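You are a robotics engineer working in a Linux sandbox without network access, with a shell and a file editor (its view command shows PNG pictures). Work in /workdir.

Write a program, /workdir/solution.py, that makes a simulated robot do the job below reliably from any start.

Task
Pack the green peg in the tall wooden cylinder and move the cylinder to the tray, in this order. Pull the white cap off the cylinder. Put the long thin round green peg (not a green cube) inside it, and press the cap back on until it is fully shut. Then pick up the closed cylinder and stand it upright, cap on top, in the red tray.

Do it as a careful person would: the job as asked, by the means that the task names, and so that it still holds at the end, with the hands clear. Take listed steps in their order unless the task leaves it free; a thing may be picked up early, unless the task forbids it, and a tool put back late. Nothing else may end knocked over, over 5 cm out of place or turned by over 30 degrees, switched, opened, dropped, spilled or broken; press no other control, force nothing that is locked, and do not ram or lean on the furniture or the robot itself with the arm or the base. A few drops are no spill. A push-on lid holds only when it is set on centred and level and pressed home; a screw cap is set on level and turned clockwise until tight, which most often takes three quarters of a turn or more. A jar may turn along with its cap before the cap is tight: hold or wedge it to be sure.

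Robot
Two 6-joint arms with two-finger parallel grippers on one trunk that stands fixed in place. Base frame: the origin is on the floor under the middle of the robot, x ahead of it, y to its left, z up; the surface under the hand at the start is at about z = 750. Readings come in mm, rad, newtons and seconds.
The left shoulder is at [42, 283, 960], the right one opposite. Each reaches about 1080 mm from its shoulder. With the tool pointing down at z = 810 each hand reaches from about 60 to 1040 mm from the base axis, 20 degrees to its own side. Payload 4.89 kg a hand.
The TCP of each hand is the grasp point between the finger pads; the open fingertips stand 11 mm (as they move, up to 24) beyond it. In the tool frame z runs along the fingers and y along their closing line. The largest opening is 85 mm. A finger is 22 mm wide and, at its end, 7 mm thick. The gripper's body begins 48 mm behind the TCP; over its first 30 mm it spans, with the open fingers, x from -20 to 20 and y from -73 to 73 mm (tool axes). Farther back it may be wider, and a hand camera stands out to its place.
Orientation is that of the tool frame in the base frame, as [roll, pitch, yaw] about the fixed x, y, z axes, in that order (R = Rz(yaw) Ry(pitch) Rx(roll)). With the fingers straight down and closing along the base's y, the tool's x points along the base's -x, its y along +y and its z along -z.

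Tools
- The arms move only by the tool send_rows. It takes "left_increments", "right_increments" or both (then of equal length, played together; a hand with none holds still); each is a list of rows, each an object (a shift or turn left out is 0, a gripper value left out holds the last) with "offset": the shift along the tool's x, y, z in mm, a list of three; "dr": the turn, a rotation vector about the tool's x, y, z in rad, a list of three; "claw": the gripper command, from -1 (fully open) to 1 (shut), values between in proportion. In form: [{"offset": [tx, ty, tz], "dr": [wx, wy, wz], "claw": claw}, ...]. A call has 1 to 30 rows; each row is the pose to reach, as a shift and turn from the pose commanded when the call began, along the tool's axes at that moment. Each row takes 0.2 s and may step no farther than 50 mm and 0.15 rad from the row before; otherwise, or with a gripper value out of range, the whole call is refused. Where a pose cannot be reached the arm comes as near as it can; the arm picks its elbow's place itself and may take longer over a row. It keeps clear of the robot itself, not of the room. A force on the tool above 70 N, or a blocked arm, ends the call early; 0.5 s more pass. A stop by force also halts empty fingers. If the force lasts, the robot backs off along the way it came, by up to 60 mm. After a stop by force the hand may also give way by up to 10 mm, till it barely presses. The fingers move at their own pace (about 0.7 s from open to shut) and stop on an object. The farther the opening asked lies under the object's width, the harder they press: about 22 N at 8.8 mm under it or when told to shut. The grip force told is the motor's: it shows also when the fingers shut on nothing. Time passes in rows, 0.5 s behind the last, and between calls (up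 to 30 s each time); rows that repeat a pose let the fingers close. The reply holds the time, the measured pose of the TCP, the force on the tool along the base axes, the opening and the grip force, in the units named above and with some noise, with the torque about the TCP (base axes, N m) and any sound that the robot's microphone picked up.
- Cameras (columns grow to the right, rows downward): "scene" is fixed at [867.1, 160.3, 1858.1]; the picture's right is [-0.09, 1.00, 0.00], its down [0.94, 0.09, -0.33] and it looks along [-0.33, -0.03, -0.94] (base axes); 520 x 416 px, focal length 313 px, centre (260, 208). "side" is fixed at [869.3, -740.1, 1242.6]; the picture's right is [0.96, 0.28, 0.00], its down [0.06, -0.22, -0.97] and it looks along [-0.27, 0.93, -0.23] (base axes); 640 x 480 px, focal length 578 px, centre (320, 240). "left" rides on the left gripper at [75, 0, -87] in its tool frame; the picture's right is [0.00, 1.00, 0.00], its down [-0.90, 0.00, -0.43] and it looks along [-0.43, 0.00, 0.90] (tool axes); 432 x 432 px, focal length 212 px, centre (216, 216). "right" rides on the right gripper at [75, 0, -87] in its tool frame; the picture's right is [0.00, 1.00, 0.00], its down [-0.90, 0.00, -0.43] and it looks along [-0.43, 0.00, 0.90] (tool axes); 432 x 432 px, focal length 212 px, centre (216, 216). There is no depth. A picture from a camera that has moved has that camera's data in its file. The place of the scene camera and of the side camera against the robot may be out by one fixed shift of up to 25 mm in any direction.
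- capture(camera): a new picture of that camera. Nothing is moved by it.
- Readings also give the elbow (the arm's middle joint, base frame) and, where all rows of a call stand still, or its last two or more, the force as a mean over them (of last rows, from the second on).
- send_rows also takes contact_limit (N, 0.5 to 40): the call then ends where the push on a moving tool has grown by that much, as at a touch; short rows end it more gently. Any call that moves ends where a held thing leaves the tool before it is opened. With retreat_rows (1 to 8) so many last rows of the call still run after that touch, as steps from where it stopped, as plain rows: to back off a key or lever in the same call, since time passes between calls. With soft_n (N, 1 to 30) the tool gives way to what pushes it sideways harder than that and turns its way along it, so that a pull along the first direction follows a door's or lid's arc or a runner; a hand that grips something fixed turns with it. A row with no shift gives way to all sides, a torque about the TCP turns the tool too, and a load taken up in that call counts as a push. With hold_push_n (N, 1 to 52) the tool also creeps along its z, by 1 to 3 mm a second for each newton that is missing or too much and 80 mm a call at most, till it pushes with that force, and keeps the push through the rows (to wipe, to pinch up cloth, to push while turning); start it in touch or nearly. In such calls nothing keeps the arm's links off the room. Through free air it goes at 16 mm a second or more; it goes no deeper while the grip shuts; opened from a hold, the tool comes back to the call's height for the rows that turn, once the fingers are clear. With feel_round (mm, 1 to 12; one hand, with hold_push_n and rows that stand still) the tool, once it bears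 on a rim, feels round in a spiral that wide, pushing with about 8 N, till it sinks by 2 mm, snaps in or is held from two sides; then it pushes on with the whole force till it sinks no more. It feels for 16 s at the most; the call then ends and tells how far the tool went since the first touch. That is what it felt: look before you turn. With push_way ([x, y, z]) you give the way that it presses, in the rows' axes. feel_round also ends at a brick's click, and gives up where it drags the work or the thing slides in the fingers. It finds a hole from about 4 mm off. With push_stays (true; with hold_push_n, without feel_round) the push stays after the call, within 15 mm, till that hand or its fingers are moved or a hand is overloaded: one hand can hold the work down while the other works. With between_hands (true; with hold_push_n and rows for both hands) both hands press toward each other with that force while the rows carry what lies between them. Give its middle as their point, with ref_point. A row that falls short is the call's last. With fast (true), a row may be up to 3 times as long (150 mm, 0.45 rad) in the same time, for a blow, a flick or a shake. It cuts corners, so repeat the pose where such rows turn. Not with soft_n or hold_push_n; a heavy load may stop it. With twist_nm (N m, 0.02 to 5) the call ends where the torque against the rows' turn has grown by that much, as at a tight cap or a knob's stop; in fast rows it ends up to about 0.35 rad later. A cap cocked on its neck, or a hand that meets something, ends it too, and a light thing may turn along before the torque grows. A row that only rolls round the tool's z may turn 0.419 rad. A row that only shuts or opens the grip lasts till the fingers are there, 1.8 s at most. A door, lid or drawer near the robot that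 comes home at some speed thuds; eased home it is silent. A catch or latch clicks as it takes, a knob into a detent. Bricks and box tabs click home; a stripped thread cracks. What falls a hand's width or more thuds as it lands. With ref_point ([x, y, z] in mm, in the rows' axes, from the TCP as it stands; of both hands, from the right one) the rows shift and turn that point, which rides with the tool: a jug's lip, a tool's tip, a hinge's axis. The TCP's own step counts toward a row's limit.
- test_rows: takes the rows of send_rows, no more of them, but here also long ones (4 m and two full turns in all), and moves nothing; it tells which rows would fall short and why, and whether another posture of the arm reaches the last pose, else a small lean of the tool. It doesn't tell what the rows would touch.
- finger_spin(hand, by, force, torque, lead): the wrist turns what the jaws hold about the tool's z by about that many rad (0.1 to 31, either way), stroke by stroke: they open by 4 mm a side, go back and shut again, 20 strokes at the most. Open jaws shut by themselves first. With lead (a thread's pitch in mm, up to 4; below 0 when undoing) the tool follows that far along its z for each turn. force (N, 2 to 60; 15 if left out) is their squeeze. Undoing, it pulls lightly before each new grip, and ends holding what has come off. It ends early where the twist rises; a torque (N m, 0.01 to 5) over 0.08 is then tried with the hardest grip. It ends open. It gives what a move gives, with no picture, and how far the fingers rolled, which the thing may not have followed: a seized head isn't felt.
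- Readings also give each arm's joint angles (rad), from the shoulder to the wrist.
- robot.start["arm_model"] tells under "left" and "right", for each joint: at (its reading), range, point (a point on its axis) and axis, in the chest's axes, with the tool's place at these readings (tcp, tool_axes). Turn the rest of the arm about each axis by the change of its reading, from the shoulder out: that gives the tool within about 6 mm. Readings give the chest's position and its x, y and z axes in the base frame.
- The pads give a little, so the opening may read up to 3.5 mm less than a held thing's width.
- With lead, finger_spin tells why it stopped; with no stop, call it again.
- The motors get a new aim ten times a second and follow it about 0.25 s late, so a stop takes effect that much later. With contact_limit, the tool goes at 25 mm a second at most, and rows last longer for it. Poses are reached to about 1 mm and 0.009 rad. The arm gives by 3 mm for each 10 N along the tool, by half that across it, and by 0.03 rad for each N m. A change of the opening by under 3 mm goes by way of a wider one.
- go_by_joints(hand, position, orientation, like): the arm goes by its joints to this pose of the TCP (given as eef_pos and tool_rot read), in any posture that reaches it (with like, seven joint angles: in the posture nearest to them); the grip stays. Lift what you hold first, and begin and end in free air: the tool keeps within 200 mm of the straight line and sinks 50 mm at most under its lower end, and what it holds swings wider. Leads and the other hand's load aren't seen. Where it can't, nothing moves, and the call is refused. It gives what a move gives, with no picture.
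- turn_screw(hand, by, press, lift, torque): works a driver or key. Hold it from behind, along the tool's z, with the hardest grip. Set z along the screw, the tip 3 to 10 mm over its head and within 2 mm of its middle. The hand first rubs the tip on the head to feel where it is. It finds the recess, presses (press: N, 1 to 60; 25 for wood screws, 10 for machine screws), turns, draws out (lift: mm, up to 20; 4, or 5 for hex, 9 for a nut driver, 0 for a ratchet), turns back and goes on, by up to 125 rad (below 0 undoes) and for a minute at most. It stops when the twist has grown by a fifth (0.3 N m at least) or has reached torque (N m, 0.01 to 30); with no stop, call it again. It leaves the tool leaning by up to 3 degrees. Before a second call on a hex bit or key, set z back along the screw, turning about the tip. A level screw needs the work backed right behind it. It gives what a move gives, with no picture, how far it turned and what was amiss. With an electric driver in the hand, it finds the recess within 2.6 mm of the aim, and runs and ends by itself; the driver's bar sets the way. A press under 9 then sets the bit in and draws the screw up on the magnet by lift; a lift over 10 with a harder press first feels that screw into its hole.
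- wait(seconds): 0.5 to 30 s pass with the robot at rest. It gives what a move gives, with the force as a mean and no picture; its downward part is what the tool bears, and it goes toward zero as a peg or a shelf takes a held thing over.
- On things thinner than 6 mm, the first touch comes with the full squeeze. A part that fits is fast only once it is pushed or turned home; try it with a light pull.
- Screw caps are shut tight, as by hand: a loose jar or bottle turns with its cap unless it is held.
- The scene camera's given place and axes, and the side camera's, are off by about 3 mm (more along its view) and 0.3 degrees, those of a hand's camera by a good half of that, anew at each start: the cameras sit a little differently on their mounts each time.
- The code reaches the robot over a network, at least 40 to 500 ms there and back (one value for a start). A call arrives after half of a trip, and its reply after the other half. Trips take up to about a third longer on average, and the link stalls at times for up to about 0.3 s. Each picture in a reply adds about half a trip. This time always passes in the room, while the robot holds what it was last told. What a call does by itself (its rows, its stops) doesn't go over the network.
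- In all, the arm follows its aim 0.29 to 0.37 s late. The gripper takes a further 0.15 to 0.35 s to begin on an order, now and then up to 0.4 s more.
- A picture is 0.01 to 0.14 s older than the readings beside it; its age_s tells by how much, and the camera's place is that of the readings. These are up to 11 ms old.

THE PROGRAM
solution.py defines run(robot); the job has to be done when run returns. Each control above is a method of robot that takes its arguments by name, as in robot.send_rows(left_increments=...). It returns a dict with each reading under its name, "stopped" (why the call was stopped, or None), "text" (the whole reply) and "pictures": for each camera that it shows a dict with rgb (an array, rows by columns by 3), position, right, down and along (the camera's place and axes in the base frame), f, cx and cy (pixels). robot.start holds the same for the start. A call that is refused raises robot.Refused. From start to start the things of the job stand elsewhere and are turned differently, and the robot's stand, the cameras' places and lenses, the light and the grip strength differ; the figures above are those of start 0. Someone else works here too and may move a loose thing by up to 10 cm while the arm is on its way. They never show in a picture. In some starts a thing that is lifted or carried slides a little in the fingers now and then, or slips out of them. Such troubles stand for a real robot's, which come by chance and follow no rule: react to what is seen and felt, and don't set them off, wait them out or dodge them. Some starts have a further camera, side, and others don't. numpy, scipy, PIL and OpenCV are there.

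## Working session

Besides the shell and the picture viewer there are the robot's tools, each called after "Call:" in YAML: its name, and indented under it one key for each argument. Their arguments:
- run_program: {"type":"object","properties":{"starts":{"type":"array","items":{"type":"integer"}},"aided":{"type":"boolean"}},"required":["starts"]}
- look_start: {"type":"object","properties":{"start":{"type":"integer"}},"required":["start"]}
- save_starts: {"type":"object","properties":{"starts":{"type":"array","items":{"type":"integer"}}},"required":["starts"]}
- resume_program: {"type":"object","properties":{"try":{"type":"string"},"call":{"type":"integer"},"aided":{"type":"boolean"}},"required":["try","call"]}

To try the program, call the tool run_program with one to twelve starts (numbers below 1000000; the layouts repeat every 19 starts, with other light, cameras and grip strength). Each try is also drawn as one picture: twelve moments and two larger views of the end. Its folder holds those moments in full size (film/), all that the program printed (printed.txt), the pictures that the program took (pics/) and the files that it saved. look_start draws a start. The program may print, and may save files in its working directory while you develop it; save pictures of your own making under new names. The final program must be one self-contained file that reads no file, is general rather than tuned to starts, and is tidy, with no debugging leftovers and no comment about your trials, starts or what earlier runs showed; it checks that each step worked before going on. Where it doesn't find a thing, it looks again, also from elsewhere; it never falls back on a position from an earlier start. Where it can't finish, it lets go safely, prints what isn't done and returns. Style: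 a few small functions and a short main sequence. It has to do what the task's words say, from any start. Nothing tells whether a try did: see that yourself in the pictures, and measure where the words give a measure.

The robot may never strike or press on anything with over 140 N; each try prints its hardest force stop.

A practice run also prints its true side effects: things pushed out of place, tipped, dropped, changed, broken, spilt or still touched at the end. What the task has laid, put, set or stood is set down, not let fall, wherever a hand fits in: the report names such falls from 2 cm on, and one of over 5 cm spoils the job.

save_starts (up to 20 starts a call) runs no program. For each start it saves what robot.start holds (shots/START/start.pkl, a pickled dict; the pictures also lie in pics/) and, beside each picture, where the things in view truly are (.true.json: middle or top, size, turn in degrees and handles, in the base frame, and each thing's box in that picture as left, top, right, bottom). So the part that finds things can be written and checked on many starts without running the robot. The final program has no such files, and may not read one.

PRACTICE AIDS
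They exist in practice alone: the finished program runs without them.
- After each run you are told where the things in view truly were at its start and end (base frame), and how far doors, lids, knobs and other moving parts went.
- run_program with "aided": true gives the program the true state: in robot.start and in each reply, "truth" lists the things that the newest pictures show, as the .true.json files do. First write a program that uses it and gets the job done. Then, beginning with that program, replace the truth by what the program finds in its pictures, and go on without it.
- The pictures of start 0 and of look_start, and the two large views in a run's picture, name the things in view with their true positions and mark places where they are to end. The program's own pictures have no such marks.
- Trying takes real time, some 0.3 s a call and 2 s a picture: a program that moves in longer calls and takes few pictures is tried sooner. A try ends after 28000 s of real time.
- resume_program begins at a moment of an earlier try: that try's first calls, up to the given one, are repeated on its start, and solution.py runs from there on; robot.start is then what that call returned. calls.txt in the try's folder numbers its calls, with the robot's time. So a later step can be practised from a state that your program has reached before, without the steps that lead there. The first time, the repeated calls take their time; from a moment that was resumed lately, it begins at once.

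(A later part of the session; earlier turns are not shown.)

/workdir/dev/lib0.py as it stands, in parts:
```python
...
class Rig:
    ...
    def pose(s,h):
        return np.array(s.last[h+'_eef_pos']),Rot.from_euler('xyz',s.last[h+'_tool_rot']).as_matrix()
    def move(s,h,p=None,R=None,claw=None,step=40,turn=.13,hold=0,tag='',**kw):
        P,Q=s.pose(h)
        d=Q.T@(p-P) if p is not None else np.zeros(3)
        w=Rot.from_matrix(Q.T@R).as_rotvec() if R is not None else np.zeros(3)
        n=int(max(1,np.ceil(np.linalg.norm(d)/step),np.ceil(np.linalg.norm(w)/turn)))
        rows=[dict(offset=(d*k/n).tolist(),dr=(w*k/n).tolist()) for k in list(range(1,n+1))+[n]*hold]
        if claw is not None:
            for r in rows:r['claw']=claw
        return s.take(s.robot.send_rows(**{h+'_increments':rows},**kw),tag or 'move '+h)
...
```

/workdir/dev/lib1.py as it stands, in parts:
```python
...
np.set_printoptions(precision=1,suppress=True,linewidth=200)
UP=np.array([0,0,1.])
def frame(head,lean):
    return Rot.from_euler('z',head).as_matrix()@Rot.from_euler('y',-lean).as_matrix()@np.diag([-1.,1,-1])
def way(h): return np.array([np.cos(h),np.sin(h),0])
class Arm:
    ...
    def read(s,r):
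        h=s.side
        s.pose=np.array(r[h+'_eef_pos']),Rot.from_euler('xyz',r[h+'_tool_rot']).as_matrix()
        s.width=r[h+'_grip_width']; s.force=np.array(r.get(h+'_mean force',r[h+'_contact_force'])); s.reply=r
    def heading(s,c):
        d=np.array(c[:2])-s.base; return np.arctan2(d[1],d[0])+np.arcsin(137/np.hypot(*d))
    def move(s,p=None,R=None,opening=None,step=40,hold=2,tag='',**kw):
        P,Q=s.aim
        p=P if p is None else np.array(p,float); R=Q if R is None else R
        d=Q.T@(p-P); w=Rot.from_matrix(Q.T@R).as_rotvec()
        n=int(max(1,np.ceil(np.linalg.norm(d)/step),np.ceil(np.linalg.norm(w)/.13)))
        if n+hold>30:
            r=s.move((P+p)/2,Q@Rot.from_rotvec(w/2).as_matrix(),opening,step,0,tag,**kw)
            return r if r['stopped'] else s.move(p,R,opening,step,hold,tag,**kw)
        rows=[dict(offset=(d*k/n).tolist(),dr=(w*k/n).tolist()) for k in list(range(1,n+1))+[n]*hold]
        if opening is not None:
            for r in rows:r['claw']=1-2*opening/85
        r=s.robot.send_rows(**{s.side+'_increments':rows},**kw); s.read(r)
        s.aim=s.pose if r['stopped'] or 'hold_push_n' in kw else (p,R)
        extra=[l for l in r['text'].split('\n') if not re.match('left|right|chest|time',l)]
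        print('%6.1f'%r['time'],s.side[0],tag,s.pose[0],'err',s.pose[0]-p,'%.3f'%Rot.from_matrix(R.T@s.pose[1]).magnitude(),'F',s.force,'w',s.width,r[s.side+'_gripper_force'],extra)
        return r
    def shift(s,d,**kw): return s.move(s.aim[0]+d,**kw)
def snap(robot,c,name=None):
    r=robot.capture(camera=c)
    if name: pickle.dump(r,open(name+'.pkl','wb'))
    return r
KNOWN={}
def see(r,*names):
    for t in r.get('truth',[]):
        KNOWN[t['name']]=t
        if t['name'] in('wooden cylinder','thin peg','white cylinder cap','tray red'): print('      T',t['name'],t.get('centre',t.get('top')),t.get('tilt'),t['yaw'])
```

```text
truly, at the end (base frame, mm): wooden cylinder middle [657.0, 30.0, 872.0], turned -74.0 degrees; thin peg middle [657.0, 32.0, 797.0], turned -105.0 degrees; white cylinder cap middle [653.0, 31.0, 995.0], turned -75.0 degrees; bottle cap middle [523.0, -6.0, 778.0], turned -129.0 degrees; hazelnut drink bottle middle [464.0, 43.0, 779.0], turned -129.0 degrees; cube middle [567.0, 6.0, 762.0], turned 96.0 degrees; cube middle [640.0, 203.0, 787.0], turned 148.0 degrees; cube middle [489.0, 142.0, 762.0], turned 148.0 degrees; sorting tray middle [660.0, 30.0, 764.0], turned 90.0 degrees; cube middle [641.0, 201.0, 762.0], turned 103.0 degrees; cube middle [472.0, 193.0, 762.0], turned 147.0 degrees; cube middle [603.0, 220.0, 762.0], turned 132.0 degrees; cube middle [494.0, -70.0, 762.0], turned 141.0 degrees; cube middle [397.0, 7.0, 762.0], turned 130.0 degrees; cube middle [741.0, 117.0, 762.0], turned 115.0 degrees; cube middle [603.0, -121.0, 762.0], turned 107.0 degrees
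.1 []
      T wooden cylinder [693.0, -106.0, 868.0] 0 -81.0
      T thin peg [687.0, -109.0, 794.0] 12 -113.0
      T tray red [660.0, 30.0, 754.0] None 90.0
      T white cylinder cap [691.0, -106.0, 1055.0] 1 -81.0
 100.5 r  [ 692.6 -103.5 1021.1] err [ 1.6  1.5 -0.9] 0.006 F [ 0.2  0.3 -0.4] w 52.5 42.2 []
 103.0 r cap on [ 691.7 -103.5 1010.1] err [ 0.7  1.5 26.1] 0.006 F [0.4 0.1 0.2] w 52.5 42.9 ["stopped in row 8 (right hand): the force on the tool changed by as much as was asked; the commanded pose now lies on the row's line, as far along as the tool got"]
 105.8 r press [ 692.6 -103.3 1009.4] err [ 0.9  0.2 -0.7] 0.020 F [-1.8 -0.6 19. ] w 52.5 42.7 []
 108.7 r  [ 692.1 -103.2 1009.8] err [-0.5  0.1  0.4] 0.002 F [-0.1  0.1  0.1] w 85.1 0.0 []
 110.8 r  [ 691.7 -103.4 1078.1] err [ -0.9  -0.1 -11.3] 0.019 F [-0.4  0.   0.1] w 85.1 0.0 []
      T wooden cylinder [693.0, -106.0, 868.0] 0 -81.0
      T thin peg [687.0, -109.0, 794.0] 12 -113.0
      T tray red [660.0, 30.0, 754.0] None 90.0
      T white cylinder cap [689.0, -104.0, 991.0] 20 -83.0
 114.8 r  [ 420.5 -353.8 1139. ] err [  0.5  -3.8 -11. ] 0.024 F [-0.9 -0.6 -0.1] w 85.1 0.0 []
      T wooden cylinder [693.0, -106.0, 868.0] 0 -81.0
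      T thin peg [687.0, -109.0, 794.0] 12 -113.0
      T tray red [660.0, 30.0, 754.0] None 90.0
      T white cylinder cap [689.0, -104.0, 991.0] 20 -83.0
 117.7 l lift [ 690.7 -104.3  993.1] err [-2.5  1.3  1.6] 0.007 F [-0.1  0.2 -1.5] w 50.2 43.2 []
 120.3 l carry [657.2  33.2 980.4] err [-0.   2.1  0.4] 0.011 F [-0.1  0.3 -1.5] w 50.2 43.5 []
      T wooden cylinder [658.0, 33.0, 936.0] 0 -74.0
      T thin peg [657.0, 34.0, 861.0] 0 -105.0
      T white cylinder cap [653.0, 35.0, 1059.0] 20 -75.0
 122.9 l  [658.8  31.3 930.4] err [1.6 0.2 0.4] 0.011 F [ 0.2 -0.2 -1.5] w 50.2 43.3 []
 124.8 l set [656.8  31.8 916.2] err [-0.4  0.7 31.2] 0.011 F [0.5 0.2 0.4] w 50.2 43.5 ["stopped in row 5 (left hand): the force on the tool changed by as much as was asked; the commanded pose now lies on the row's line, as far along as the tool got"]
 126.8 l  [656.7  31.7 916.3] err [-0.1 -0.1  0.1] 0.000 F [0.2 0.1 0.1] w 85.0 0.1 []
 128.9 l  [564.5  67.  918.4] err [ 0.5 -2.2  2.2] 0.000 F [-1.   0.8  0.5] w 85.0 0.1 []
 131.1 l  [ 565.7   69.1 1068.1] err [ 1.7 -0.1  1.9] 0.000 F [ 0.3 -0.2 -0.1] w 85.0 0.0 []
      T wooden cylinder [657.0, 30.0, 872.0] 0 -74.0
      T thin peg [657.0, 32.0, 797.0] 0 -105.0
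      T white cylinder cap [653.0, 31.0, 995.0] 20 -75.0

start 15: the program ran to its end; ended at 126 s after 66 calls; force stops 0; side effects: none; picture: runs/004_start15/film.png
truly, at the start (base frame, mm): wooden cylinder middle [959.0, 27.0, 868.0], turned -164.0 degrees; thin peg middle [574.0, -79.0, 758.0], turned -87.0 degrees; tray red top [660.0, 30.0, 754.0], turned 90.0 degrees
truly, at the end (base frame, mm): wooden cylinder middle [660.0, 31.0, 872.0], turned -176.0 degrees; thin peg middle [664.0, 26.0, 797.0], turned -101.0 degrees; tray red top [661.0, 30.0, 754.0], turned 90.0 degrees; white cylinder cap middle [652.0, 24.0, 995.0], turned 177.0 degrees; bottle cap middle [523.0, -6.0, 778.0], turned -129.0 degrees; hazelnut drink bottle middle [464.0, 43.0, 779.0], turned -129.0 degrees; cube middle [567.0, 6.0, 762.0], turned 96.0 degrees; cube middle [640.0, 203.0, 787.0], turned 148.0 degrees; cube middle [489.0, 142.0, 762.0], turned 148.0 degrees; sorting tray middle [661.0, 30.0, 764.0], turned 90.0 degrees; cube middle [641.0, 201.0, 762.0], turned 103.0 degrees; cube middle [603.0, 220.0, 762.0], turned 132.0 degrees; cube middle [472.0, 193.0, 762.0], turned 147.0 degrees; cube middle [494.0, -70.0, 762.0], turned 141.0 degrees; cube middle [741.0, 117.0, 762.0], turned 115.0 degrees; cube middle [397.0, 7.0, 762.0], turned 130.0 degrees
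3.0] 0 -109.0
      T tray red [660.0, 30.0, 754.0] None 90.0
      T white cylinder cap [693.0, -107.0, 1069.0] 2 176.0
  94.8 r  [ 695.3 -107.8 1019.4] err [ 1.3 -2.8 -2.6] 0.005 F [ 0.1  0.2 -0.5] w 51.9 40.9 []
  97.9 r cap on [ 694.8 -107.7  996. ] err [ 0.8 -2.7 12. ] 0.005 F [ 0.2 -0.4  1.6] w 51.9 40.5 ["stopped in row 12 (right hand): the force on the tool changed by as much as was asked; the commanded pose now lies on the row's line, as far along as the tool got"]
 100.7 r press [ 695.2 -107.3  995.2] err [ 0.4  0.4 -0.8] 0.015 F [-2.  -0.8 18.7] w 51.9 40.7 []
 103.7 r  [ 695.2 -107.4  995.7] err [ 0.  -0.1  0.5] 0.000 F [ 0.   0.2 -0.1] w 85.1 0.0 []
 105.5 r  [ 696.4 -105.4 1062.3] err [  1.2   1.9 -12.9] 0.012 F [-0.4  0.1  0.4] w 85.1 0.1 []
      T wooden cylinder [696.0, -105.0, 868.0] 0 176.0
      T thin peg [699.0, -112.0, 793.0] 0 -109.0
      T tray red [660.0, 30.0, 754.0] None 90.0
      T white cylinder cap [687.0, -111.0, 991.0] 36 169.0
 109.3 r  [ 418.8 -346.1 1144.4] err [-1.2  3.9 -5.6] 0.015 F [-0.7 -1.   0.1] w 85.1 0.0 []
      T wooden cylinder [696.0, -105.0, 868.0] 0 176.0
      T thin peg [699.0, -112.0, 793.0] 0 -109.0
      T tray red [660.0, 30.0, 754.0] None 90.0
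      T white cylinder cap [687.0, -111.0, 991.0] 35 169.0
 111.9 l lift [ 692.8 -103.2  983.7] err [-0.5  1.7 -1.9] 0.004 F [-0.2  0.  -1. ] w 50.6 42.8 []
 114.4 l carry [658.   32.5 979.5] err [ 0.8  1.4 -0.5] 0.007 F [-0.6  0.2 -1.3] w 50.6 42.7 []
      T wooden cylinder [660.0, 31.0, 943.0] 0 -176.0
      T thin peg [664.0, 26.0, 868.0] 0 -101.0
      T tray red [660.0, 30.0, 754.0] None 90.0
      T white cylinder cap [653.0, 24.0, 1066.0] 35 177.0
 116.8 l  [657.4  32.4 929.3] err [ 0.2  1.3 -0.7] 0.007 F [-0.2 -0.4 -1.2] w 50.6 43.2 []
 119.0 l set [657.6  32.4 908.6] err [ 0.4  1.3 23.6] 0.007 F [ 0.1 -0.6  0.9] w 50.6 43.3 ["stopped in row 6 (left hand): the force on the tool changed by as much as was asked; the commanded pose now lies on the row's line, as far along as the tool got"]
 121.1 l  [657.6  32.4 908.7] err [0.  0.  0.1] 0.000 F [-0.1 -0.1  0.1] w 85.0 0.0 []
 123.1 l  [567.1  70.5 908.6] err [2.3 0.8 0. ] 0.000 F [-0.9  0.5  0.3] w 85.0 0.0 []
 125.3 l  [ 566.4   70.8 1059.9] err [1.6 1.1 1.3] 0.000 F [ 0.2 -0.1 -0.1] w 85.0 0.0 []
      T wooden cylinder [660.0, 31.0, 872.0] 0 -176.0
      T thin peg [664.0, 26.0, 797.0] 0 -101.0
      T tray red [661.0, 30.0, 754.0] None 90.0
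      T white cylinder cap [652.0, 24.0, 995.0] 36 177.0

start 16: the program ran to its end; ended at 112 s after 66 calls; force stops 0; side effects: none; picture: runs/004_start16/film.png
truly, at the start (base frame, mm): wooden cylinder middle [946.0, 99.0, 868.0], turned 56.0 degrees; thin peg middle [574.0, -79.0, 758.0], turned -87.0 degrees; tray red top [660.0, 30.0, 754.0], turned 90.0 degrees; bottle cap middle [523.0, -6.0, 778.0], turned -129.0 degrees; cube middle [494.0, -70.0, 762.0], turned 141.0 degrees; cube middle [426.0, -175.0, 762.0], turned 123.0 degrees
truly, at the end (base frame, mm): wooden cylinder middle [657.0, 31.0, 872.0], turned 45.0 degrees; thin peg middle [665.0, 28.0, 797.0], turned -101.0 degrees; tray red top [660.0, 30.0, 754.0], turned 90.0 degrees; white cylinder cap middle [657.0, 31.0, 981.0], turned 45.0 degrees; bottle cap middle [523.0, -6.0, 778.0], turned -129.0 degrees; hazelnut drink bottle middle [464.0, 43.0, 779.0], turned -129.0 degrees; cube middle [567.0, 6.0, 762.0], turned 96.0 degrees; cube middle [640.0, 203.0, 787.0], turned 148.0 degrees; cube middle [489.0, 142.0, 762.0], turned 148.0 degrees; sorting tray middle [660.0, 30.0, 764.0], turned 90.0 degrees; cube middle [641.0, 201.0, 762.0], turned 103.0 degrees; cube middle [472.0, 193.0, 762.0], turned 147.0 degrees; cube middle [494.0, -70.0, 762.0], turned 141.0 degrees; cube middle [603.0, 220.0, 762.0], turned 132.0 degrees; cube middle [397.0, 7.0, 762.0], turned 130.0 degrees; cube middle [741.0, 117.0, 762.0], turned 115.0 degrees
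793.0] 0 -109.0
      T tray red [660.0, 30.0, 754.0] None 90.0
      T white cylinder cap [694.0, -106.0, 1059.0] 0 37.0
  83.8 r  [ 694.  -106.1 1020.7] err [-1.  -0.1 -1.3] 0.004 F [ 0.   0.2 -0.2] w 53.5 21.9 []
  87.3 r cap on [ 694.3 -106.   985. ] err [-0.7  0.   1. ] 0.004 F [ 0.1 -0.7  0.7] w 53.5 21.5 ["stopped in row 14 (right hand): the force on the tool changed by as much as was asked; the commanded pose now lies on the row's line, as far along as the tool got"]
  89.9 r press [ 694.4 -105.5  975.3] err [ 0.1  0.5 -9.7] 0.005 F [-0.8 -0.5 14.4] w 53.5 20.9 ['heard: snap']
  92.2 r  [ 694.4 -105.8  975.4] err [ 0.  -0.3  0.1] 0.000 F [-0.1  0.   0.4] w 85.2 0.1 []
  94.0 r  [ 692.5 -106.6 1046.5] err [-1.9 -1.1 -8.8] 0.008 F [-0.6  0.2  0.3] w 85.2 0.0 []
      T wooden cylinder [694.0, -106.0, 868.0] 0 37.0
      T thin peg [701.0, -110.0, 793.0] 0 -109.0
      T tray red [660.0, 30.0, 754.0] None 90.0
      T white cylinder cap [694.0, -106.0, 977.0] 0 37.0
  97.3 r  [ 420.3 -349.4 1143.8] err [ 0.3  0.6 -6.2] 0.006 F [-0.6 -0.6  0. ] w 85.2 0.3 []
      T wooden cylinder [694.0, -106.0, 868.0] 0 37.0
      T thin peg [701.0, -109.0, 793.0] 0 -109.0
      T tray red [660.0, 30.0, 754.0] None 90.0
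      T white cylinder cap [694.0, -106.0, 977.0] 0 37.0
  99.5 l lift [ 690.9 -106.4  980.5] err [-3.3 -1.2 -0.4] 0.003 F [ 0.2 -0.  -1.4] w 51.5 21.3 []
 101.9 l carry [654.   32.3 979.9] err [-3.2  1.2 -0.1] 0.006 F [-0.6  0.1 -1.2] w 51.5 21.5 []
      T wooden cylinder [656.0, 31.0, 947.0] 0 45.0
      T thin peg [663.0, 29.0, 872.0] 0 -101.0
      T tray red [660.0, 30.0, 754.0] None 90.0
      T white cylinder cap [656.0, 31.0, 1056.0] 0 45.0
 103.8 l  [655.3  31.2 930.1] err [-1.9  0.1  0.1] 0.006 F [-0.2 -0.3 -1.4] w 51.5 21.2 []
 105.9 l set [655.7  31.1 904.5] err [-1.5 -0.  19.5] 0.005 F [-0.5  0.2  1.2] w 51.5 21.6 ["stopped in row 7 (left hand): the force on the tool changed by as much as was asked; the commanded pose now lies on the row's line, as far along as the tool got"]
 107.8 l  [655.7  31.1 904.5] err [0. 0. 0.] 0.002 F [ 0.1 -0.1  0.1] w 84.6 0.0 []
 109.6 l  [562.   69.6 903.2] err [-1.   1.  -1.3] 0.002 F [-0.9  0.4  0.1] w 84.6 0.0 []
 111.5 l  [ 561.8   69.8 1053.2] err [-1.2  1.2 -1.3] 0.002 F [-0.  -0.2  0. ] w 84.6 0.1 []
      T wooden cylinder [657.0, 31.0, 872.0] 0 45.0
      T thin peg [665.0, 28.0, 797.0] 0 -101.0
      T tray red [660.0, 30.0, 754.0] None 90.0
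      T white cylinder cap [657.0, 31.0, 981.0] 0 45.0
```

```bash
cd /workdir/runs; for s in 8 9 13 15 16; do echo "== $s"; grep -v "tray red\|thin peg" 004_start$s/printed.txt | sed 's/\["stopped.*/STOP/' | awk 'NR>8 && NR<36' | grep -v "^ *[0-9.]* [lr]  " | cut -c1-130; done
```

```text
== 8
      T white cylinder cap [915.0, 72.0, 977.0] 0 161.0
  16.2 l grip cyl [912.3  72.5 900.1] err [ 0.2 -0.2  0.1] 0.004 F [ 0.1 -0.   0.2] w 51.4 32.8 []
  18.4 l lift [912.4  72.4 980.4] err [ 0.3 -0.3  0.4] 0.004 F [-0.  -0.1 -1.3] w 51.4 33.4 []
  21.5 l carry [742.7 -55.6 980.7] err [-0.6  0.1  0.7] 0.004 F [-0.4  0.1 -1.2] w 51.4 34.2 []
      T wooden cylinder [745.0, -57.0, 948.0] 0 150.0
      T white cylinder cap [745.0, -57.0, 1057.0] 0 150.0
  26.3 l set [743.3 -56.  900.3] err [ 0.  -0.3 15.3] 0.004 F [0.7 0.2 0.4] w 51.4 33.5 STOP
      T wooden cylinder [746.0, -57.0, 868.0] 0 150.0
      T white cylinder cap [746.0, -57.0, 977.0] 0 150.0
      T wooden cylinder [746.0, -57.0, 868.0] 0 150.0
      T white cylinder cap [746.0, -57.0, 977.0] 0 150.0
  35.4 r grip cap [746.2 -57.8 988.1] err [ 0.2 -0.8  1.1] 0.007 F [-0.7  1.8  1.1] w 52.9 33.6 []
  39.2 r pull [ 747.3  -58.8 1022.4] err [ 1.3 -1.8 -0.6] 0.009 F [-0.2  0.1  0.3] w 52.9 33.5 ['heard: pop']
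  44.5 r park [ 479.1 -380.  1080.8] err [-0.9  0.   0.8] 0.009 F [-0.8 -0.5 -0.1] w 52.9 33.7 []
      T wooden cylinder [746.0, -57.0, 868.0] 0 150.0
      T white cylinder cap [479.0, -380.0, 1069.0] 0 150.0
      T wooden cylinder [746.0, -57.0, 868.0] 0 150.0
      T white cylinder cap [479.0, -380.0, 1069.0] 0 150.0
== 9
      T white cylinder cap [968.0, 128.0, 977.0] 0 172.0
  14.7 l grip cyl [962.7 127.6 898.5] err [-2.3 -0.9 -1.5] 0.006 F [0.1 0.2 0.1] w 50.8 26.5 []
  16.7 l lift [963.5 129.3 979.6] err [-1.5  0.8 -0.4] 0.005 F [ 0.  -0.3 -1. ] w 50.8 26.2 []
  20.9 l carry [ 692.8 -105.2  980.1] err [-0.6  0.3  0.1] 0.002 F [-0.  -0.1 -1.1] w 50.8 26.6 []
      T wooden cylinder [698.0, -108.0, 950.0] 0 152.0
      T white cylinder cap [697.0, -109.0, 1058.0] 0 152.0
  25.2 l set [ 693.3 -104.8  898.5] err [-0.1  0.7 13.5] 0.004 F [1.2 0.2 0.9] w 50.8 26.1 STOP
      T wooden cylinder [698.0, -108.0, 868.0] 0 152.0
      T white cylinder cap [698.0, -108.0, 977.0] 0 152.0
      T wooden cylinder [698.0, -107.0, 868.0] 0 151.0
      T white cylinder cap [698.0, -108.0, 977.0] 0 151.0
  33.5 r grip cap [ 701.8 -106.1  989. ] err [3.8 1.9 2. ] 0.006 F [ 0.2 -0.9  0.2] w 52.5 26.1 []
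  37.4 r pull [ 700.2 -106.5 1024.7] err [2.2 1.5 1.7] 0.005 F [-0.  -0.1 -0.1] w 52.5 27.0 ['heard: pop']
  42.0 r park [ 481.7 -375.8 1080.2] err [1.7 4.2 0.2] 0.005 F [-0.4 -0.8 -0.3] w 52.5 26.7 []
      T wooden cylinder [698.0, -107.0, 868.0] 0 151.0
      T white cylinder cap [478.0, -378.0, 1068.0] 0 151.0
      T wooden cylinder [698.0, -107.0, 868.0] 0 151.0
      T white cylinder cap [478.0, -378.0, 1068.0] 0 151.0
== 13
      T white cylinder cap [999.0, 64.0, 977.0] 0 -65.0
  17.1 l grip cyl [995.9  63.3 899.7] err [-0.2 -1.4 -0.3] 0.007 F [-0.1  0.   0.1] w 50.8 44.0 []
  19.4 l lift [996.2  63.2 981.4] err [ 0.1 -1.5  1.4] 0.005 F [-0.  -0.2 -0.8] w 50.8 43.4 []
  23.6 l carry [ 692.3 -107.6  980.1] err [-1.1 -2.1  0.1] 0.004 F [-0.7  0.1 -1.3] w 50.4 42.8 []
      T wooden cylinder [691.0, -106.0, 937.0] 1 -81.0
      T white cylinder cap [689.0, -106.0, 1046.0] 1 -81.0
  28.4 l set [ 693.2 -105.6  911.5] err [-0.2 -0.1 26.5] 0.005 F [0.5 0.  0.3] w 50.4 42.5 STOP
      T wooden cylinder [691.0, -105.0, 868.0] 1 -81.0
      T white cylinder cap [689.0, -104.0, 977.0] 1 -81.0
      T wooden cylinder [691.0, -105.0, 868.0] 1 -81.0
      T white cylinder cap [689.0, -104.0, 977.0] 1 -81.0
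  38.3 r grip cap [ 691.7 -103.2  988. ] err [0.7 1.8 1. ] 0.006 F [-0.   0.1  0.1] w 52.5 42.9 []
  42.4 r pull [ 691.9 -103.6 1023.6] err [0.9 1.4 0.6] 0.006 F [-0.2 -0.1 -0.2] w 52.5 42.7 ['heard: pop']
  47.5 r park [ 479.4 -377.5 1080.6] err [-0.6  2.5  0.6] 0.006 F [-0.7 -0.8 -0.2] w 52.5 43.0 []
      T wooden cylinder [691.0, -105.0, 868.0] 1 -81.0
      T white cylinder cap [477.0, -379.0, 1070.0] 1 -81.0
      T wooden cylinder [693.0, -106.0, 868.0] 0 -81.0
      T white cylinder cap [477.0, -379.0, 1070.0] 1 -81.0
== 15
      T white cylinder cap [959.0, 27.0, 977.0] 0 -164.0
  16.5 l grip cyl [955.9  28.1 900.1] err [-0.2  0.3  0.1] 0.004 F [-0.2 -0.   1.3] w 51.3 44.0 []
  18.6 l lift [956.6  27.8 978.8] err [ 0.5 -0.  -1.2] 0.003 F [-0.1  0.2 -1.3] w 50.7 41.2 []
  22.4 l carry [ 693.2 -105.3  978.9] err [-0.2  0.2 -1.1] 0.003 F [-0.8  0.  -0.7] w 50.5 40.9 []
      T wooden cylinder [694.0, -106.0, 941.0] 1 176.0
      T white cylinder cap [692.0, -105.0, 1050.0] 1 176.0
  27.1 l set [ 693.3 -104.9  905.6] err [-0.1  0.6 20.6] 0.003 F [ 0.8 -0.4  1.1] w 50.5 40.4 STOP
      T wooden cylinder [694.0, -105.0, 868.0] 1 176.0
      T white cylinder cap [692.0, -104.0, 977.0] 1 176.0
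      T wooden cylinder [694.0, -105.0, 868.0] 1 176.0
      T white cylinder cap [692.0, -105.0, 977.0] 1 176.0
  35.8 r grip cap [ 695.1 -105.8  987.9] err [ 1.1 -0.8  0.9] 0.004 F [-1.7  3.   1.6] w 52.2 42.5 []
  39.6 r pull [ 694.6 -107.7 1022.5] err [ 0.6 -2.7 -0.5] 0.005 F [-0.1 -0.1  0.1] w 52.2 42.5 ['heard: pop']
  44.5 r park [ 479.5 -381.3 1080.5] err [-0.5 -1.3  0.5] 0.005 F [-0.5 -0.9 -0.1] w 51.9 42.0 []
      T wooden cylinder [694.0, -105.0, 868.0] 1 176.0
      T white cylinder cap [477.0, -382.0, 1074.0] 1 176.0
      T wooden cylinder [695.0, -106.0, 868.0] 0 176.0
      T white cylinder cap [477.0, -382.0, 1074.0] 1 176.0
== 16
      T white cylinder cap [946.0, 99.0, 977.0] 0 56.0
  13.7 l grip cyl [944.9  99.2 900.8] err [ 1.8 -0.4  0.8] 0.005 F [ 0.   0.2 -0.1] w 51.7 21.5 []
  15.8 l lift [943.4 100.  979.9] err [ 0.3  0.4 -0.1] 0.004 F [-0.1  0.2 -0.8] w 51.7 22.2 []
  19.6 l carry [ 694.7 -105.4  979.4] err [ 1.3  0.1 -0.6] 0.004 F [-0.3 -0.4 -1.2] w 51.7 22.2 []
      T wooden cylinder [696.0, -106.0, 946.0] 0 37.0
      T white cylinder cap [695.0, -106.0, 1055.0] 0 37.0
  23.8 l set [ 694.2 -105.2  900.9] err [ 0.8  0.3 15.9] 0.004 F [ 0.  -0.7  0.6] w 51.7 21.3 STOP
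      T wooden cylinder [695.0, -106.0, 868.0] 0 37.0
      T white cylinder cap [695.0, -106.0, 977.0] 0 37.0
      T wooden cylinder [695.0, -106.0, 868.0] 0 37.0
      T white cylinder cap [695.0, -106.0, 977.0] 0 37.0
  31.8 r grip cap [ 695.2 -105.3  983.9] err [ 0.2  0.7 -3.1] 0.004 F [ 0.1 -0.2  0.2] w 53.5 21.8 []
  35.4 r pull [ 695.1 -106.2 1020.9] err [ 0.1 -0.2 -2.1] 0.004 F [ 0.  -0.1 -0.1] w 53.5 21.6 ['heard: pop']
  39.9 r park [ 479.9 -379.9 1078.2] err [-0.1  0.1 -1.8] 0.004 F [-0.7 -0.7 -0.5] w 53.5 21.2 []
      T wooden cylinder [695.0, -105.0, 868.0] 0 37.0
      T white cylinder cap [480.0, -380.0, 1071.0] 0 37.0
      T wooden cylinder [694.0, -105.0, 868.0] 0 37.0
      T white cylinder cap [480.0, -380.0, 1071.0] 0 37.0
```

```bash
cd /workdir/runs; for s in 1 2 4 5 6 7 8 9 10 13 15 16; do echo "== $s: $(grep 'T wooden' 004_start$s/printed.txt | head -3 | cut -c24-50 | tr -d ' ' | uniq | tr '\n' ' ') peg $(grep 'T thin' 004_start$s/printed.txt | head -12 | cut -c17-50 | tr -d ' '| uniq | tr '\n' ' ')"; done; grep -v "tray red" 004_start15/printed.txt | sed 's/\["stopped.*/STOP/' | awk 'NR>44' | grep "cap\|peg" | uniq | cut -c1-110 | head -40
```

```text
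== 1: [1022.0,94.0,868.0]013  peg [574.0,-29.0,758.0]90-87.0 [575.0,-27.0,959.0]90-87.0 [608.0,-12.0,1071.0]0-78.0 [696.0,-57.0,1051.0]0-78.0 
== 2: [739.0,-57.0,868.0]025  peg [624.0,-29.0,758.0]90-87.0 [628.0,-31.0,959.0]89-86.0 [657.0,-14.0,1070.0]1-79.0 [744.0,-56.0,1049.0]0-79.0 
== 4: [977.0,176.0,868.0]016  peg [574.0,-29.0,758.0]90-87.0 [573.0,-26.0,957.0]90-87.0 [605.0,-11.0,1070.0]0-85.0 [693.0,-57.0,1052.0]0-85.0 
== 5: [921.0,41.0,868.0]00.0  peg [574.0,-79.0,758.0]90-87.0 [575.0,-79.0,958.0]90-87.0 [611.0,-57.0,1071.0]0-74.0 [696.0,-108.0,1050.0]0-74.0 
== 6: [847.0,117.0,868.0]080  peg [524.0,-29.0,758.0]90-87.0 [525.0,-31.0,957.0]90-87.0 [560.0,-10.0,1072.0]0-89.0 [650.0,-60.0,1049.0]0-89.0 
== 7: [1010.0,132.0,868.0]0-  peg [574.0,21.0,758.0]90-87.0 [575.0,19.0,956.0]90-87.0 [606.0,30.0,1072.0]0-84.0 [699.0,-7.0,1050.0]0-84.0 
== 8: [915.0,72.0,868.0]0161  peg [624.0,-29.0,758.0]90-87.0 [624.0,-29.0,960.0]90-87.0 [657.0,-14.0,1071.0]0-88.0 [746.0,-56.0,1051.0]0-88.0 
== 9: [968.0,128.0,868.0]017  peg [574.0,-79.0,758.0]90-87.0 [574.0,-78.0,961.0]90-87.0 [613.0,-58.0,1070.0]0-89.0 [699.0,-106.0,1049.0]0-89.0 
== 10: [907.0,101.0,868.0]088  peg [524.0,-29.0,758.0]90-87.0 [526.0,-29.0,955.0]90-87.0 [561.0,-11.0,1071.0]0-88.0 [649.0,-58.0,1051.0]0-88.0 
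== 13: [999.0,64.0,868.0]0-65  peg [574.0,-79.0,758.0]90-87.0 [575.0,-77.0,958.0]89-87.0 [607.0,-55.0,1069.0]1-91.0 [694.0,-104.0,1048.0]1-91.0 
== 15: [959.0,27.0,868.0]0-16  peg [574.0,-79.0,758.0]90-87.0 [574.0,-80.0,958.0]90-87.0 [610.0,-57.0,1070.0]0-91.0 [698.0,-107.0,1050.0]0-91.0 
== 16: [946.0,99.0,868.0]056.  peg [574.0,-79.0,758.0]90-87.0 [574.0,-78.0,956.0]89-87.0 [607.0,-57.0,1071.0]1-87.0 [694.0,-107.0,1050.0]0-87.0 
      T thin peg [574.0, -79.0, 758.0] 90 -87.0
      T white cylinder cap [477.0, -382.0, 1074.0] 1 176.0
  63.2 l grip peg [573.3 -79.8 777.3] err [-0.7 -0.8  0.3] 0.009 F [ 0.1 -0.1  0.1] w 15.4 44.0 []
      T thin peg [574.0, -80.0, 958.0] 90 -87.0
      T white cylinder cap [477.0, -382.0, 1074.0] 1 176.0
      T thin peg [610.0, -57.0, 1070.0] 0 -91.0
      T white cylinder cap [478.0, -383.0, 1074.0] 1 176.0
      T thin peg [698.0, -107.0, 1050.0] 0 -91.0
      T white cylinder cap [478.0, -383.0, 1074.0] 1 176.0
      T thin peg [698.0, -107.0, 1050.0] 0 -91.0
      T white cylinder cap [478.0, -383.0, 1074.0] 1 176.0
      T thin peg [697.0, -108.0, 1005.0] 0 -91.0
      T white cylinder cap [478.0, -382.0, 1074.0] 1 176.0
      T thin peg [697.0, -108.0, 1005.0] 0 -91.0
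      T white cylinder cap [478.0, -382.0, 1074.0] 1 176.0
      T thin peg [699.0, -112.0, 793.0] 0 -109.0
      T white cylinder cap [478.0, -382.0, 1074.0] 1 176.0
      T thin peg [699.0, -112.0, 793.0] 0 -109.0
      T white cylinder cap [693.0, -107.0, 1069.0] 2 176.0
  97.9 r cap on [ 694.8 -107.7  996. ] err [ 0.8 -2.7 12. ] 0.005 F [ 0.2 -0.4  1.6] w 51.9 40.5 STOP
      T thin peg [699.0, -112.0, 793.0] 0 -109.0
      T white cylinder cap [687.0, -111.0, 991.0] 36 169.0
      T thin peg [699.0, -112.0, 793.0] 0 -109.0
      T white cylinder cap [687.0, -111.0, 991.0] 35 169.0
      T thin peg [664.0, 26.0, 868.0] 0 -101.0
      T white cylinder cap [653.0, 24.0, 1066.0] 35 177.0
      T thin peg [664.0, 26.0, 797.0] 0 -101.0
      T white cylinder cap [652.0, 24.0, 995.0] 36 177.0
```

```bash
cd /workdir/runs/004_start15; ls pics | grep png | tr '\n' ' '; python3 -c "
from PIL import Image, ImageDraw
import glob
fs=[f for f in sorted(glob.glob('pics/*.png')) if ('left' in f or 'right' in f) and '000' not in f]
im=Image.new('RGB',(432*5,432*3))
for k,f in enumerate(fs[:15]):
    a=Image.open(f).convert('RGB');ImageDraw.Draw(a).text((5,5),f,fill=(255,0,255));im.paste(a,(432*(k%5),432*(k//5)))
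im.save('/workdir/my/a.png')"
```

```text
000_left.png 000_right.png 000_scene.png 000_side.png 005_left.png 008_left.png 014_scene.png 017_left.png 020_right.png 027_right.png 034_left.png 037_left.png 042_left.png 045_left.png 047_left.png 048_side.png 051_left.png 052_side.png 057_left.png 063_right.png 071_right.png 074_scene.png 077_scene.png 084_scene.png 
```

View /workdir/my/a.png

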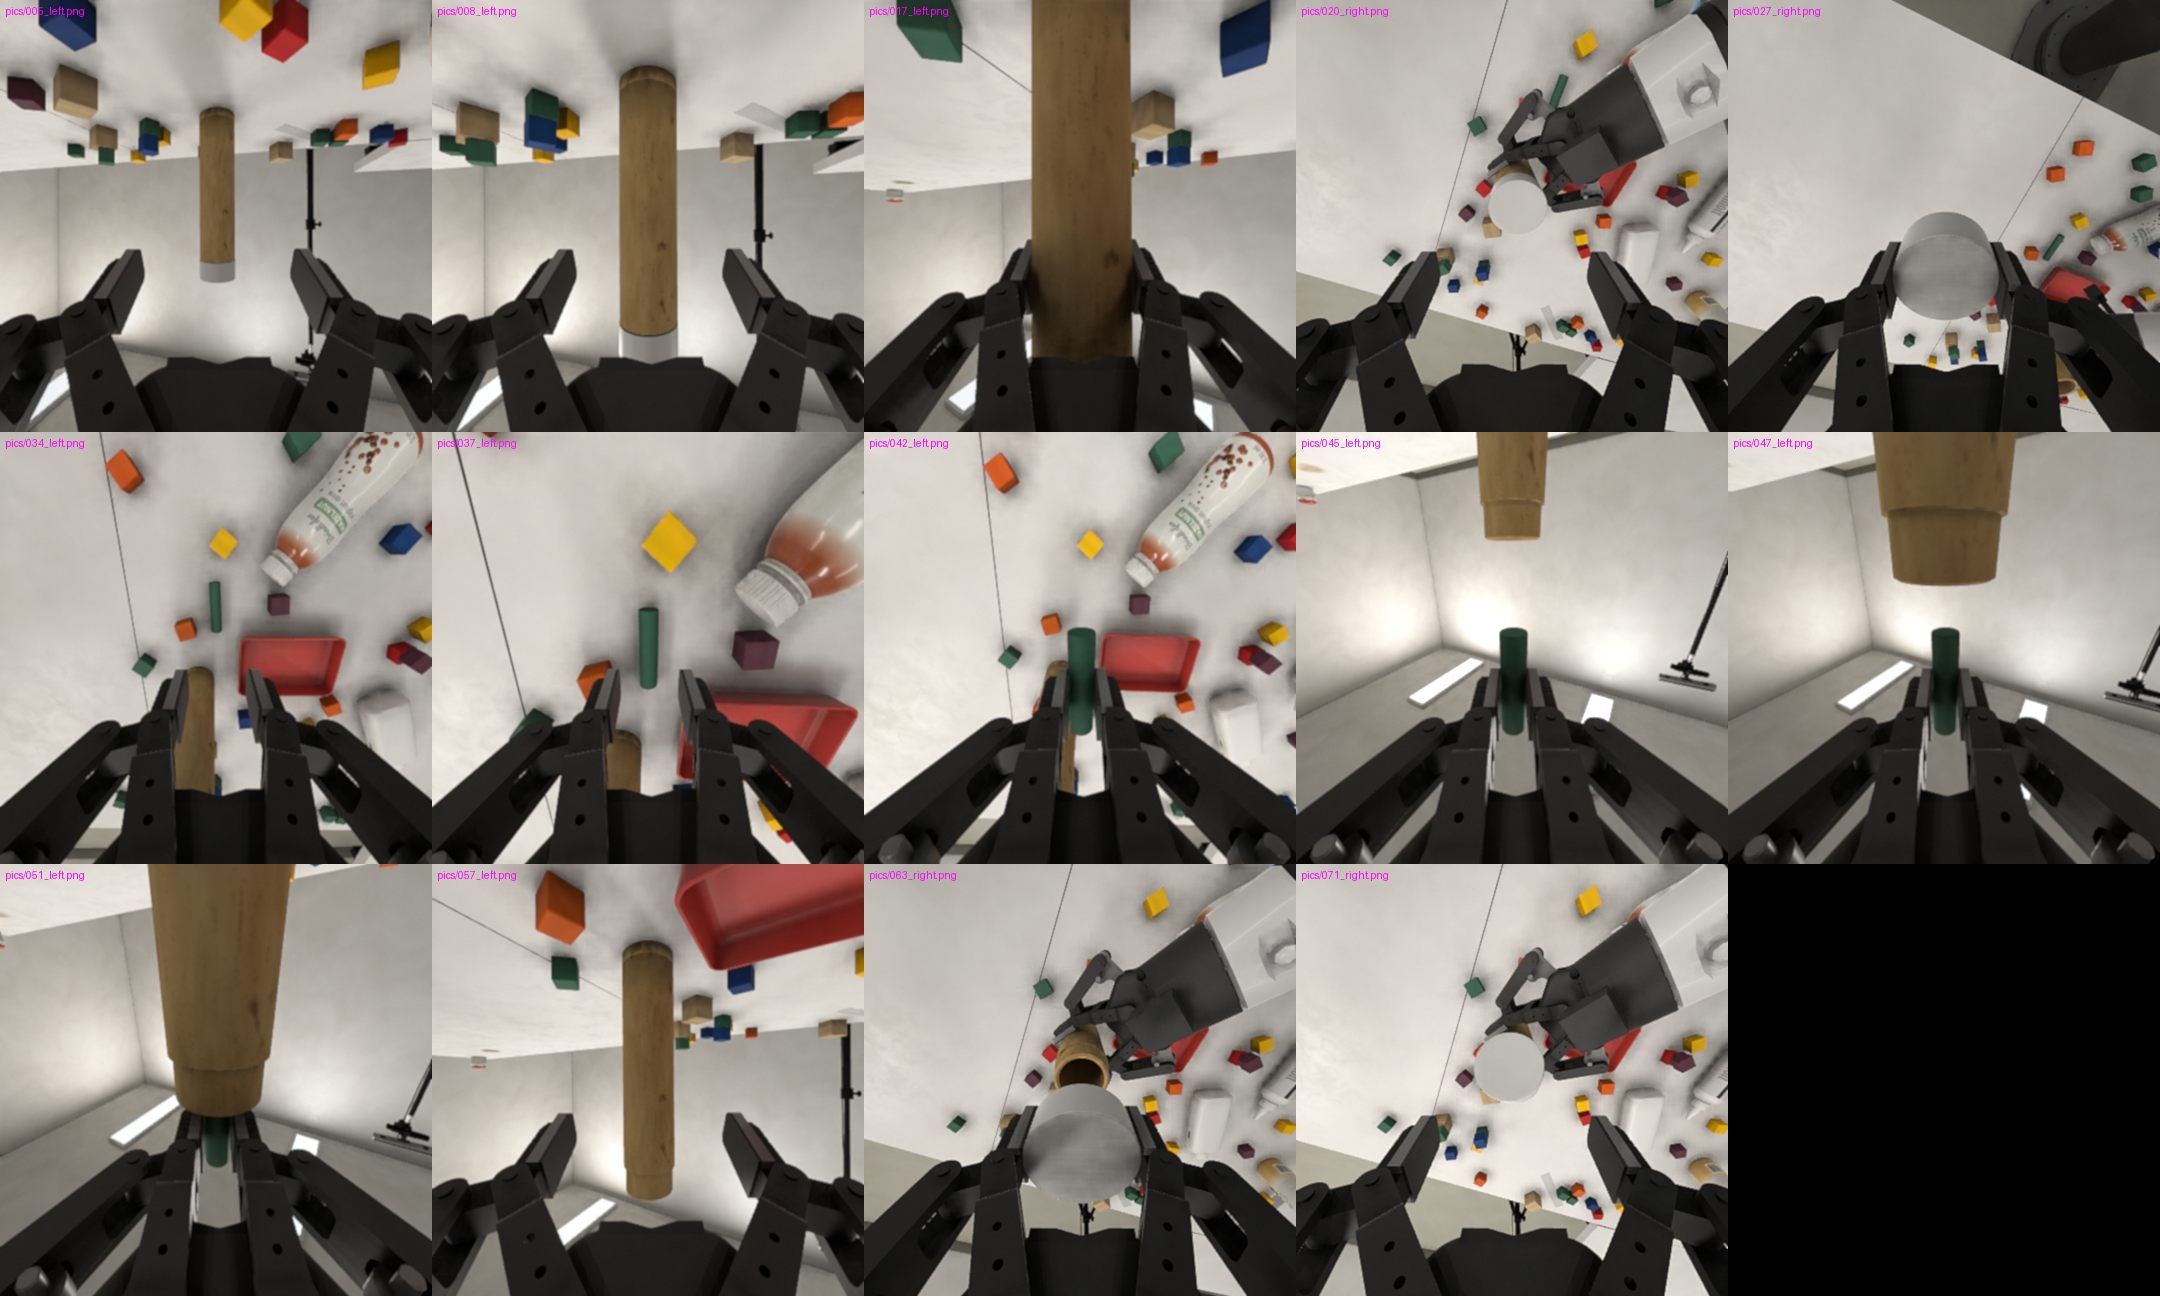

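```bash
cd /workdir/dev; python3 - <<'EOF'
s=open('lib1.py').read()
s=s.replace("P,Q=s.aim\n","P,Q=s.pose\n").replace("s.move(s.aim[0]+d","s.move(s.pose[0]+d")
s=s.replace("UP=np.array([0,0,1.])","UP=np.array([0,0,1.])\nimport builtins\nLOG=open('log.txt','w')\ndef print(*a): builtins.print(*a,file=LOG,flush=True)")
open('lib1.py','w').write(s)
EOF
cat > e3.py <<'EOF'
def pos(n): t=KNOWN[n]; return np.array(t.get('centre',t.get('top')))
def run(robot):
    L,R=Arm(robot,'left'),Arm(robot,'right')
    see(robot.start)
    c=pos('wooden cylinder');h=L.heading(c);p=np.r_[c[:2],900]
    L.move(p-200*way(h)+200*UP,frame(h,1.13),85)
    L.move(p-80*way(h),frame(h,1.13))
    L.move(p-3*way(h),frame(h,1.13),step=20)
    for i in range(2): L.move(p-3*way(h),frame(h,1.13),tag='fix')
    L.move(opening=0,tag='grip cyl')
    F=frame(h+.9,0)
    R.move(np.r_[c[:2],1080],F)
    R.move(np.r_[c[:2],987],F,step=20)
    for i in range(2): R.move(np.r_[c[:2],987],F,tag='fix')
    R.move(opening=0,tag='grip cap')
    seat=R.pose
    for off,w in [((0,0),4),((1,0),4),((0,1.5),4),((-2.5,0),4),((2,-3),6),((-4,4),8),((7,3),10)]:
        print('=====',off,w)
        R.move(seat[0]+36*UP,seat[1],step=3,tag='pull')
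        t=seat[0]+32*UP+np.r_[off,0]
        for i in range(3): R.move(t,seat[1],tag='fix')
        r=R.shift(-20*UP,step=3,contact_limit=2,tag='down')
        if r['stopped']:
            R.move(hold_push_n=20,feel_round=w,hold=1,tag='feel')
        R.move(hold_push_n=22,hold=15,tag='press')
        print('   rel seat',R.pose[0]-seat[0],'L',R.reply['left_eef_pos'],R.reply['left_contact_force'])
        if R.pose[0][2]>seat[0][2]+10:
            R.move(seat[0]+42*UP,seat[1]); R.move(seat[0]+32*UP,seat[1]);R.move(seat[0]+32*UP,seat[1]); R.shift(-20*UP,step=3,contact_limit=2,tag='down');R.move(hold_push_n=20,feel_round=4,hold=1,tag='feel')
        see(snap(robot,'right'))
    R.move(opening=85); R.shift(80*UP); L.move(opening=85); L.shift(-80*way(h))
EOF
cat lib1.py e3.py > ../solution.py
```

```text
(no output)
```

Call:
run_program:
  starts: [14,21]
  aided: true

```text
start 14: the program ran to its end; ended at 185 s after 69 calls; force stops 0; side effects: none; picture: runs/005_start14/film.png
truly, at the start (base frame, mm): wooden cylinder middle [700.0, -53.0, 868.0], turned -74.0 degrees; thin peg middle [574.0, -29.0, 758.0], turned -87.0 degrees; tray red top [660.0, 80.0, 754.0], turned 90.0 degrees; white cylinder cap middle [700.0, -53.0, 977.0], turned -74.0 degrees
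truly, at the end (base frame, mm): wooden cylinder middle [701.0, -53.0, 868.0], turned -76.0 degrees; thin peg middle [574.0, -29.0, 758.0], turned -87.0 degrees; tray red top [660.0, 80.0, 754.0], turned 90.0 degrees; white cylinder cap middle [701.0, -53.0, 977.0], turned -76.0 degrees; cube middle [603.0, -71.0, 762.0], turned 107.0 degrees; cube middle [567.0, 56.0, 762.0], turned 96.0 degrees; bottle cap middle [523.0, 44.0, 778.0], turned -129.0 degrees; sorting tray middle [660.0, 80.0, 764.0], turned 90.0 degrees; cube middle [662.0, -137.0, 762.0], turned 139.0 degrees; cube middle [494.0, -20.0, 762.0], turned 141.0 degrees; cube middle [770.0, 24.0, 762.0], turned 97.0 degrees; cube middle [765.0, -91.0, 762.0], turned 154.0 degrees; hazelnut drink bottle middle [464.0, 93.0, 779.0], turned -129.0 degrees; plain wooden block middle [838.0, -48.0, 767.0], turned 119.0 degrees; cube middle [741.0, 167.0, 762.0], turned 115.0 degrees; cube middle [829.0, -107.0, 762.0], turned 152.0 degrees

start 21: the program ran to its end; ended at 213 s after 68 calls; force stops 0; side effects: none; picture: runs/005_start21/film.png
truly, at the start (base frame, mm): wooden cylinder middle [739.0, -57.0, 868.0], turned 25.0 degrees; thin peg middle [624.0, -29.0, 758.0], turned -87.0 degrees; tray red top [710.0, 80.0, 754.0], turned 90.0 degrees
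truly, at the end (base frame, mm): wooden cylinder middle [741.0, -57.0, 868.0], turned 26.0 degrees; thin peg middle [624.0, -29.0, 758.0], turned -87.0 degrees; tray red top [710.0, 80.0, 754.0], turned 90.0 degrees; white cylinder cap middle [741.0, -57.0, 977.0], turned 22.0 degrees; cube middle [653.0, -71.0, 762.0], turned 107.0 degrees; cube middle [617.0, 56.0, 762.0], turned 96.0 degrees; bottle cap middle [573.0, 44.0, 778.0], turned -129.0 degrees; sorting tray middle [710.0, 80.0, 764.0], turned 90.0 degrees; cube middle [544.0, -20.0, 762.0], turned 141.0 degrees; cube middle [712.0, -137.0, 762.0], turned 139.0 degrees; cube middle [820.0, 24.0, 762.0], turned 97.0 degrees; cube middle [815.0, -91.0, 762.0], turned 154.0 degrees; hazelnut drink bottle middle [514.0, 93.0, 779.0], turned -129.0 degrees; cube middle [476.0, -125.0, 762.0], turned 123.0 degrees; plain wooden block middle [888.0, -48.0, 767.0], turned 119.0 degrees; cube middle [791.0, 167.0, 762.0], turned 115.0 degrees
```

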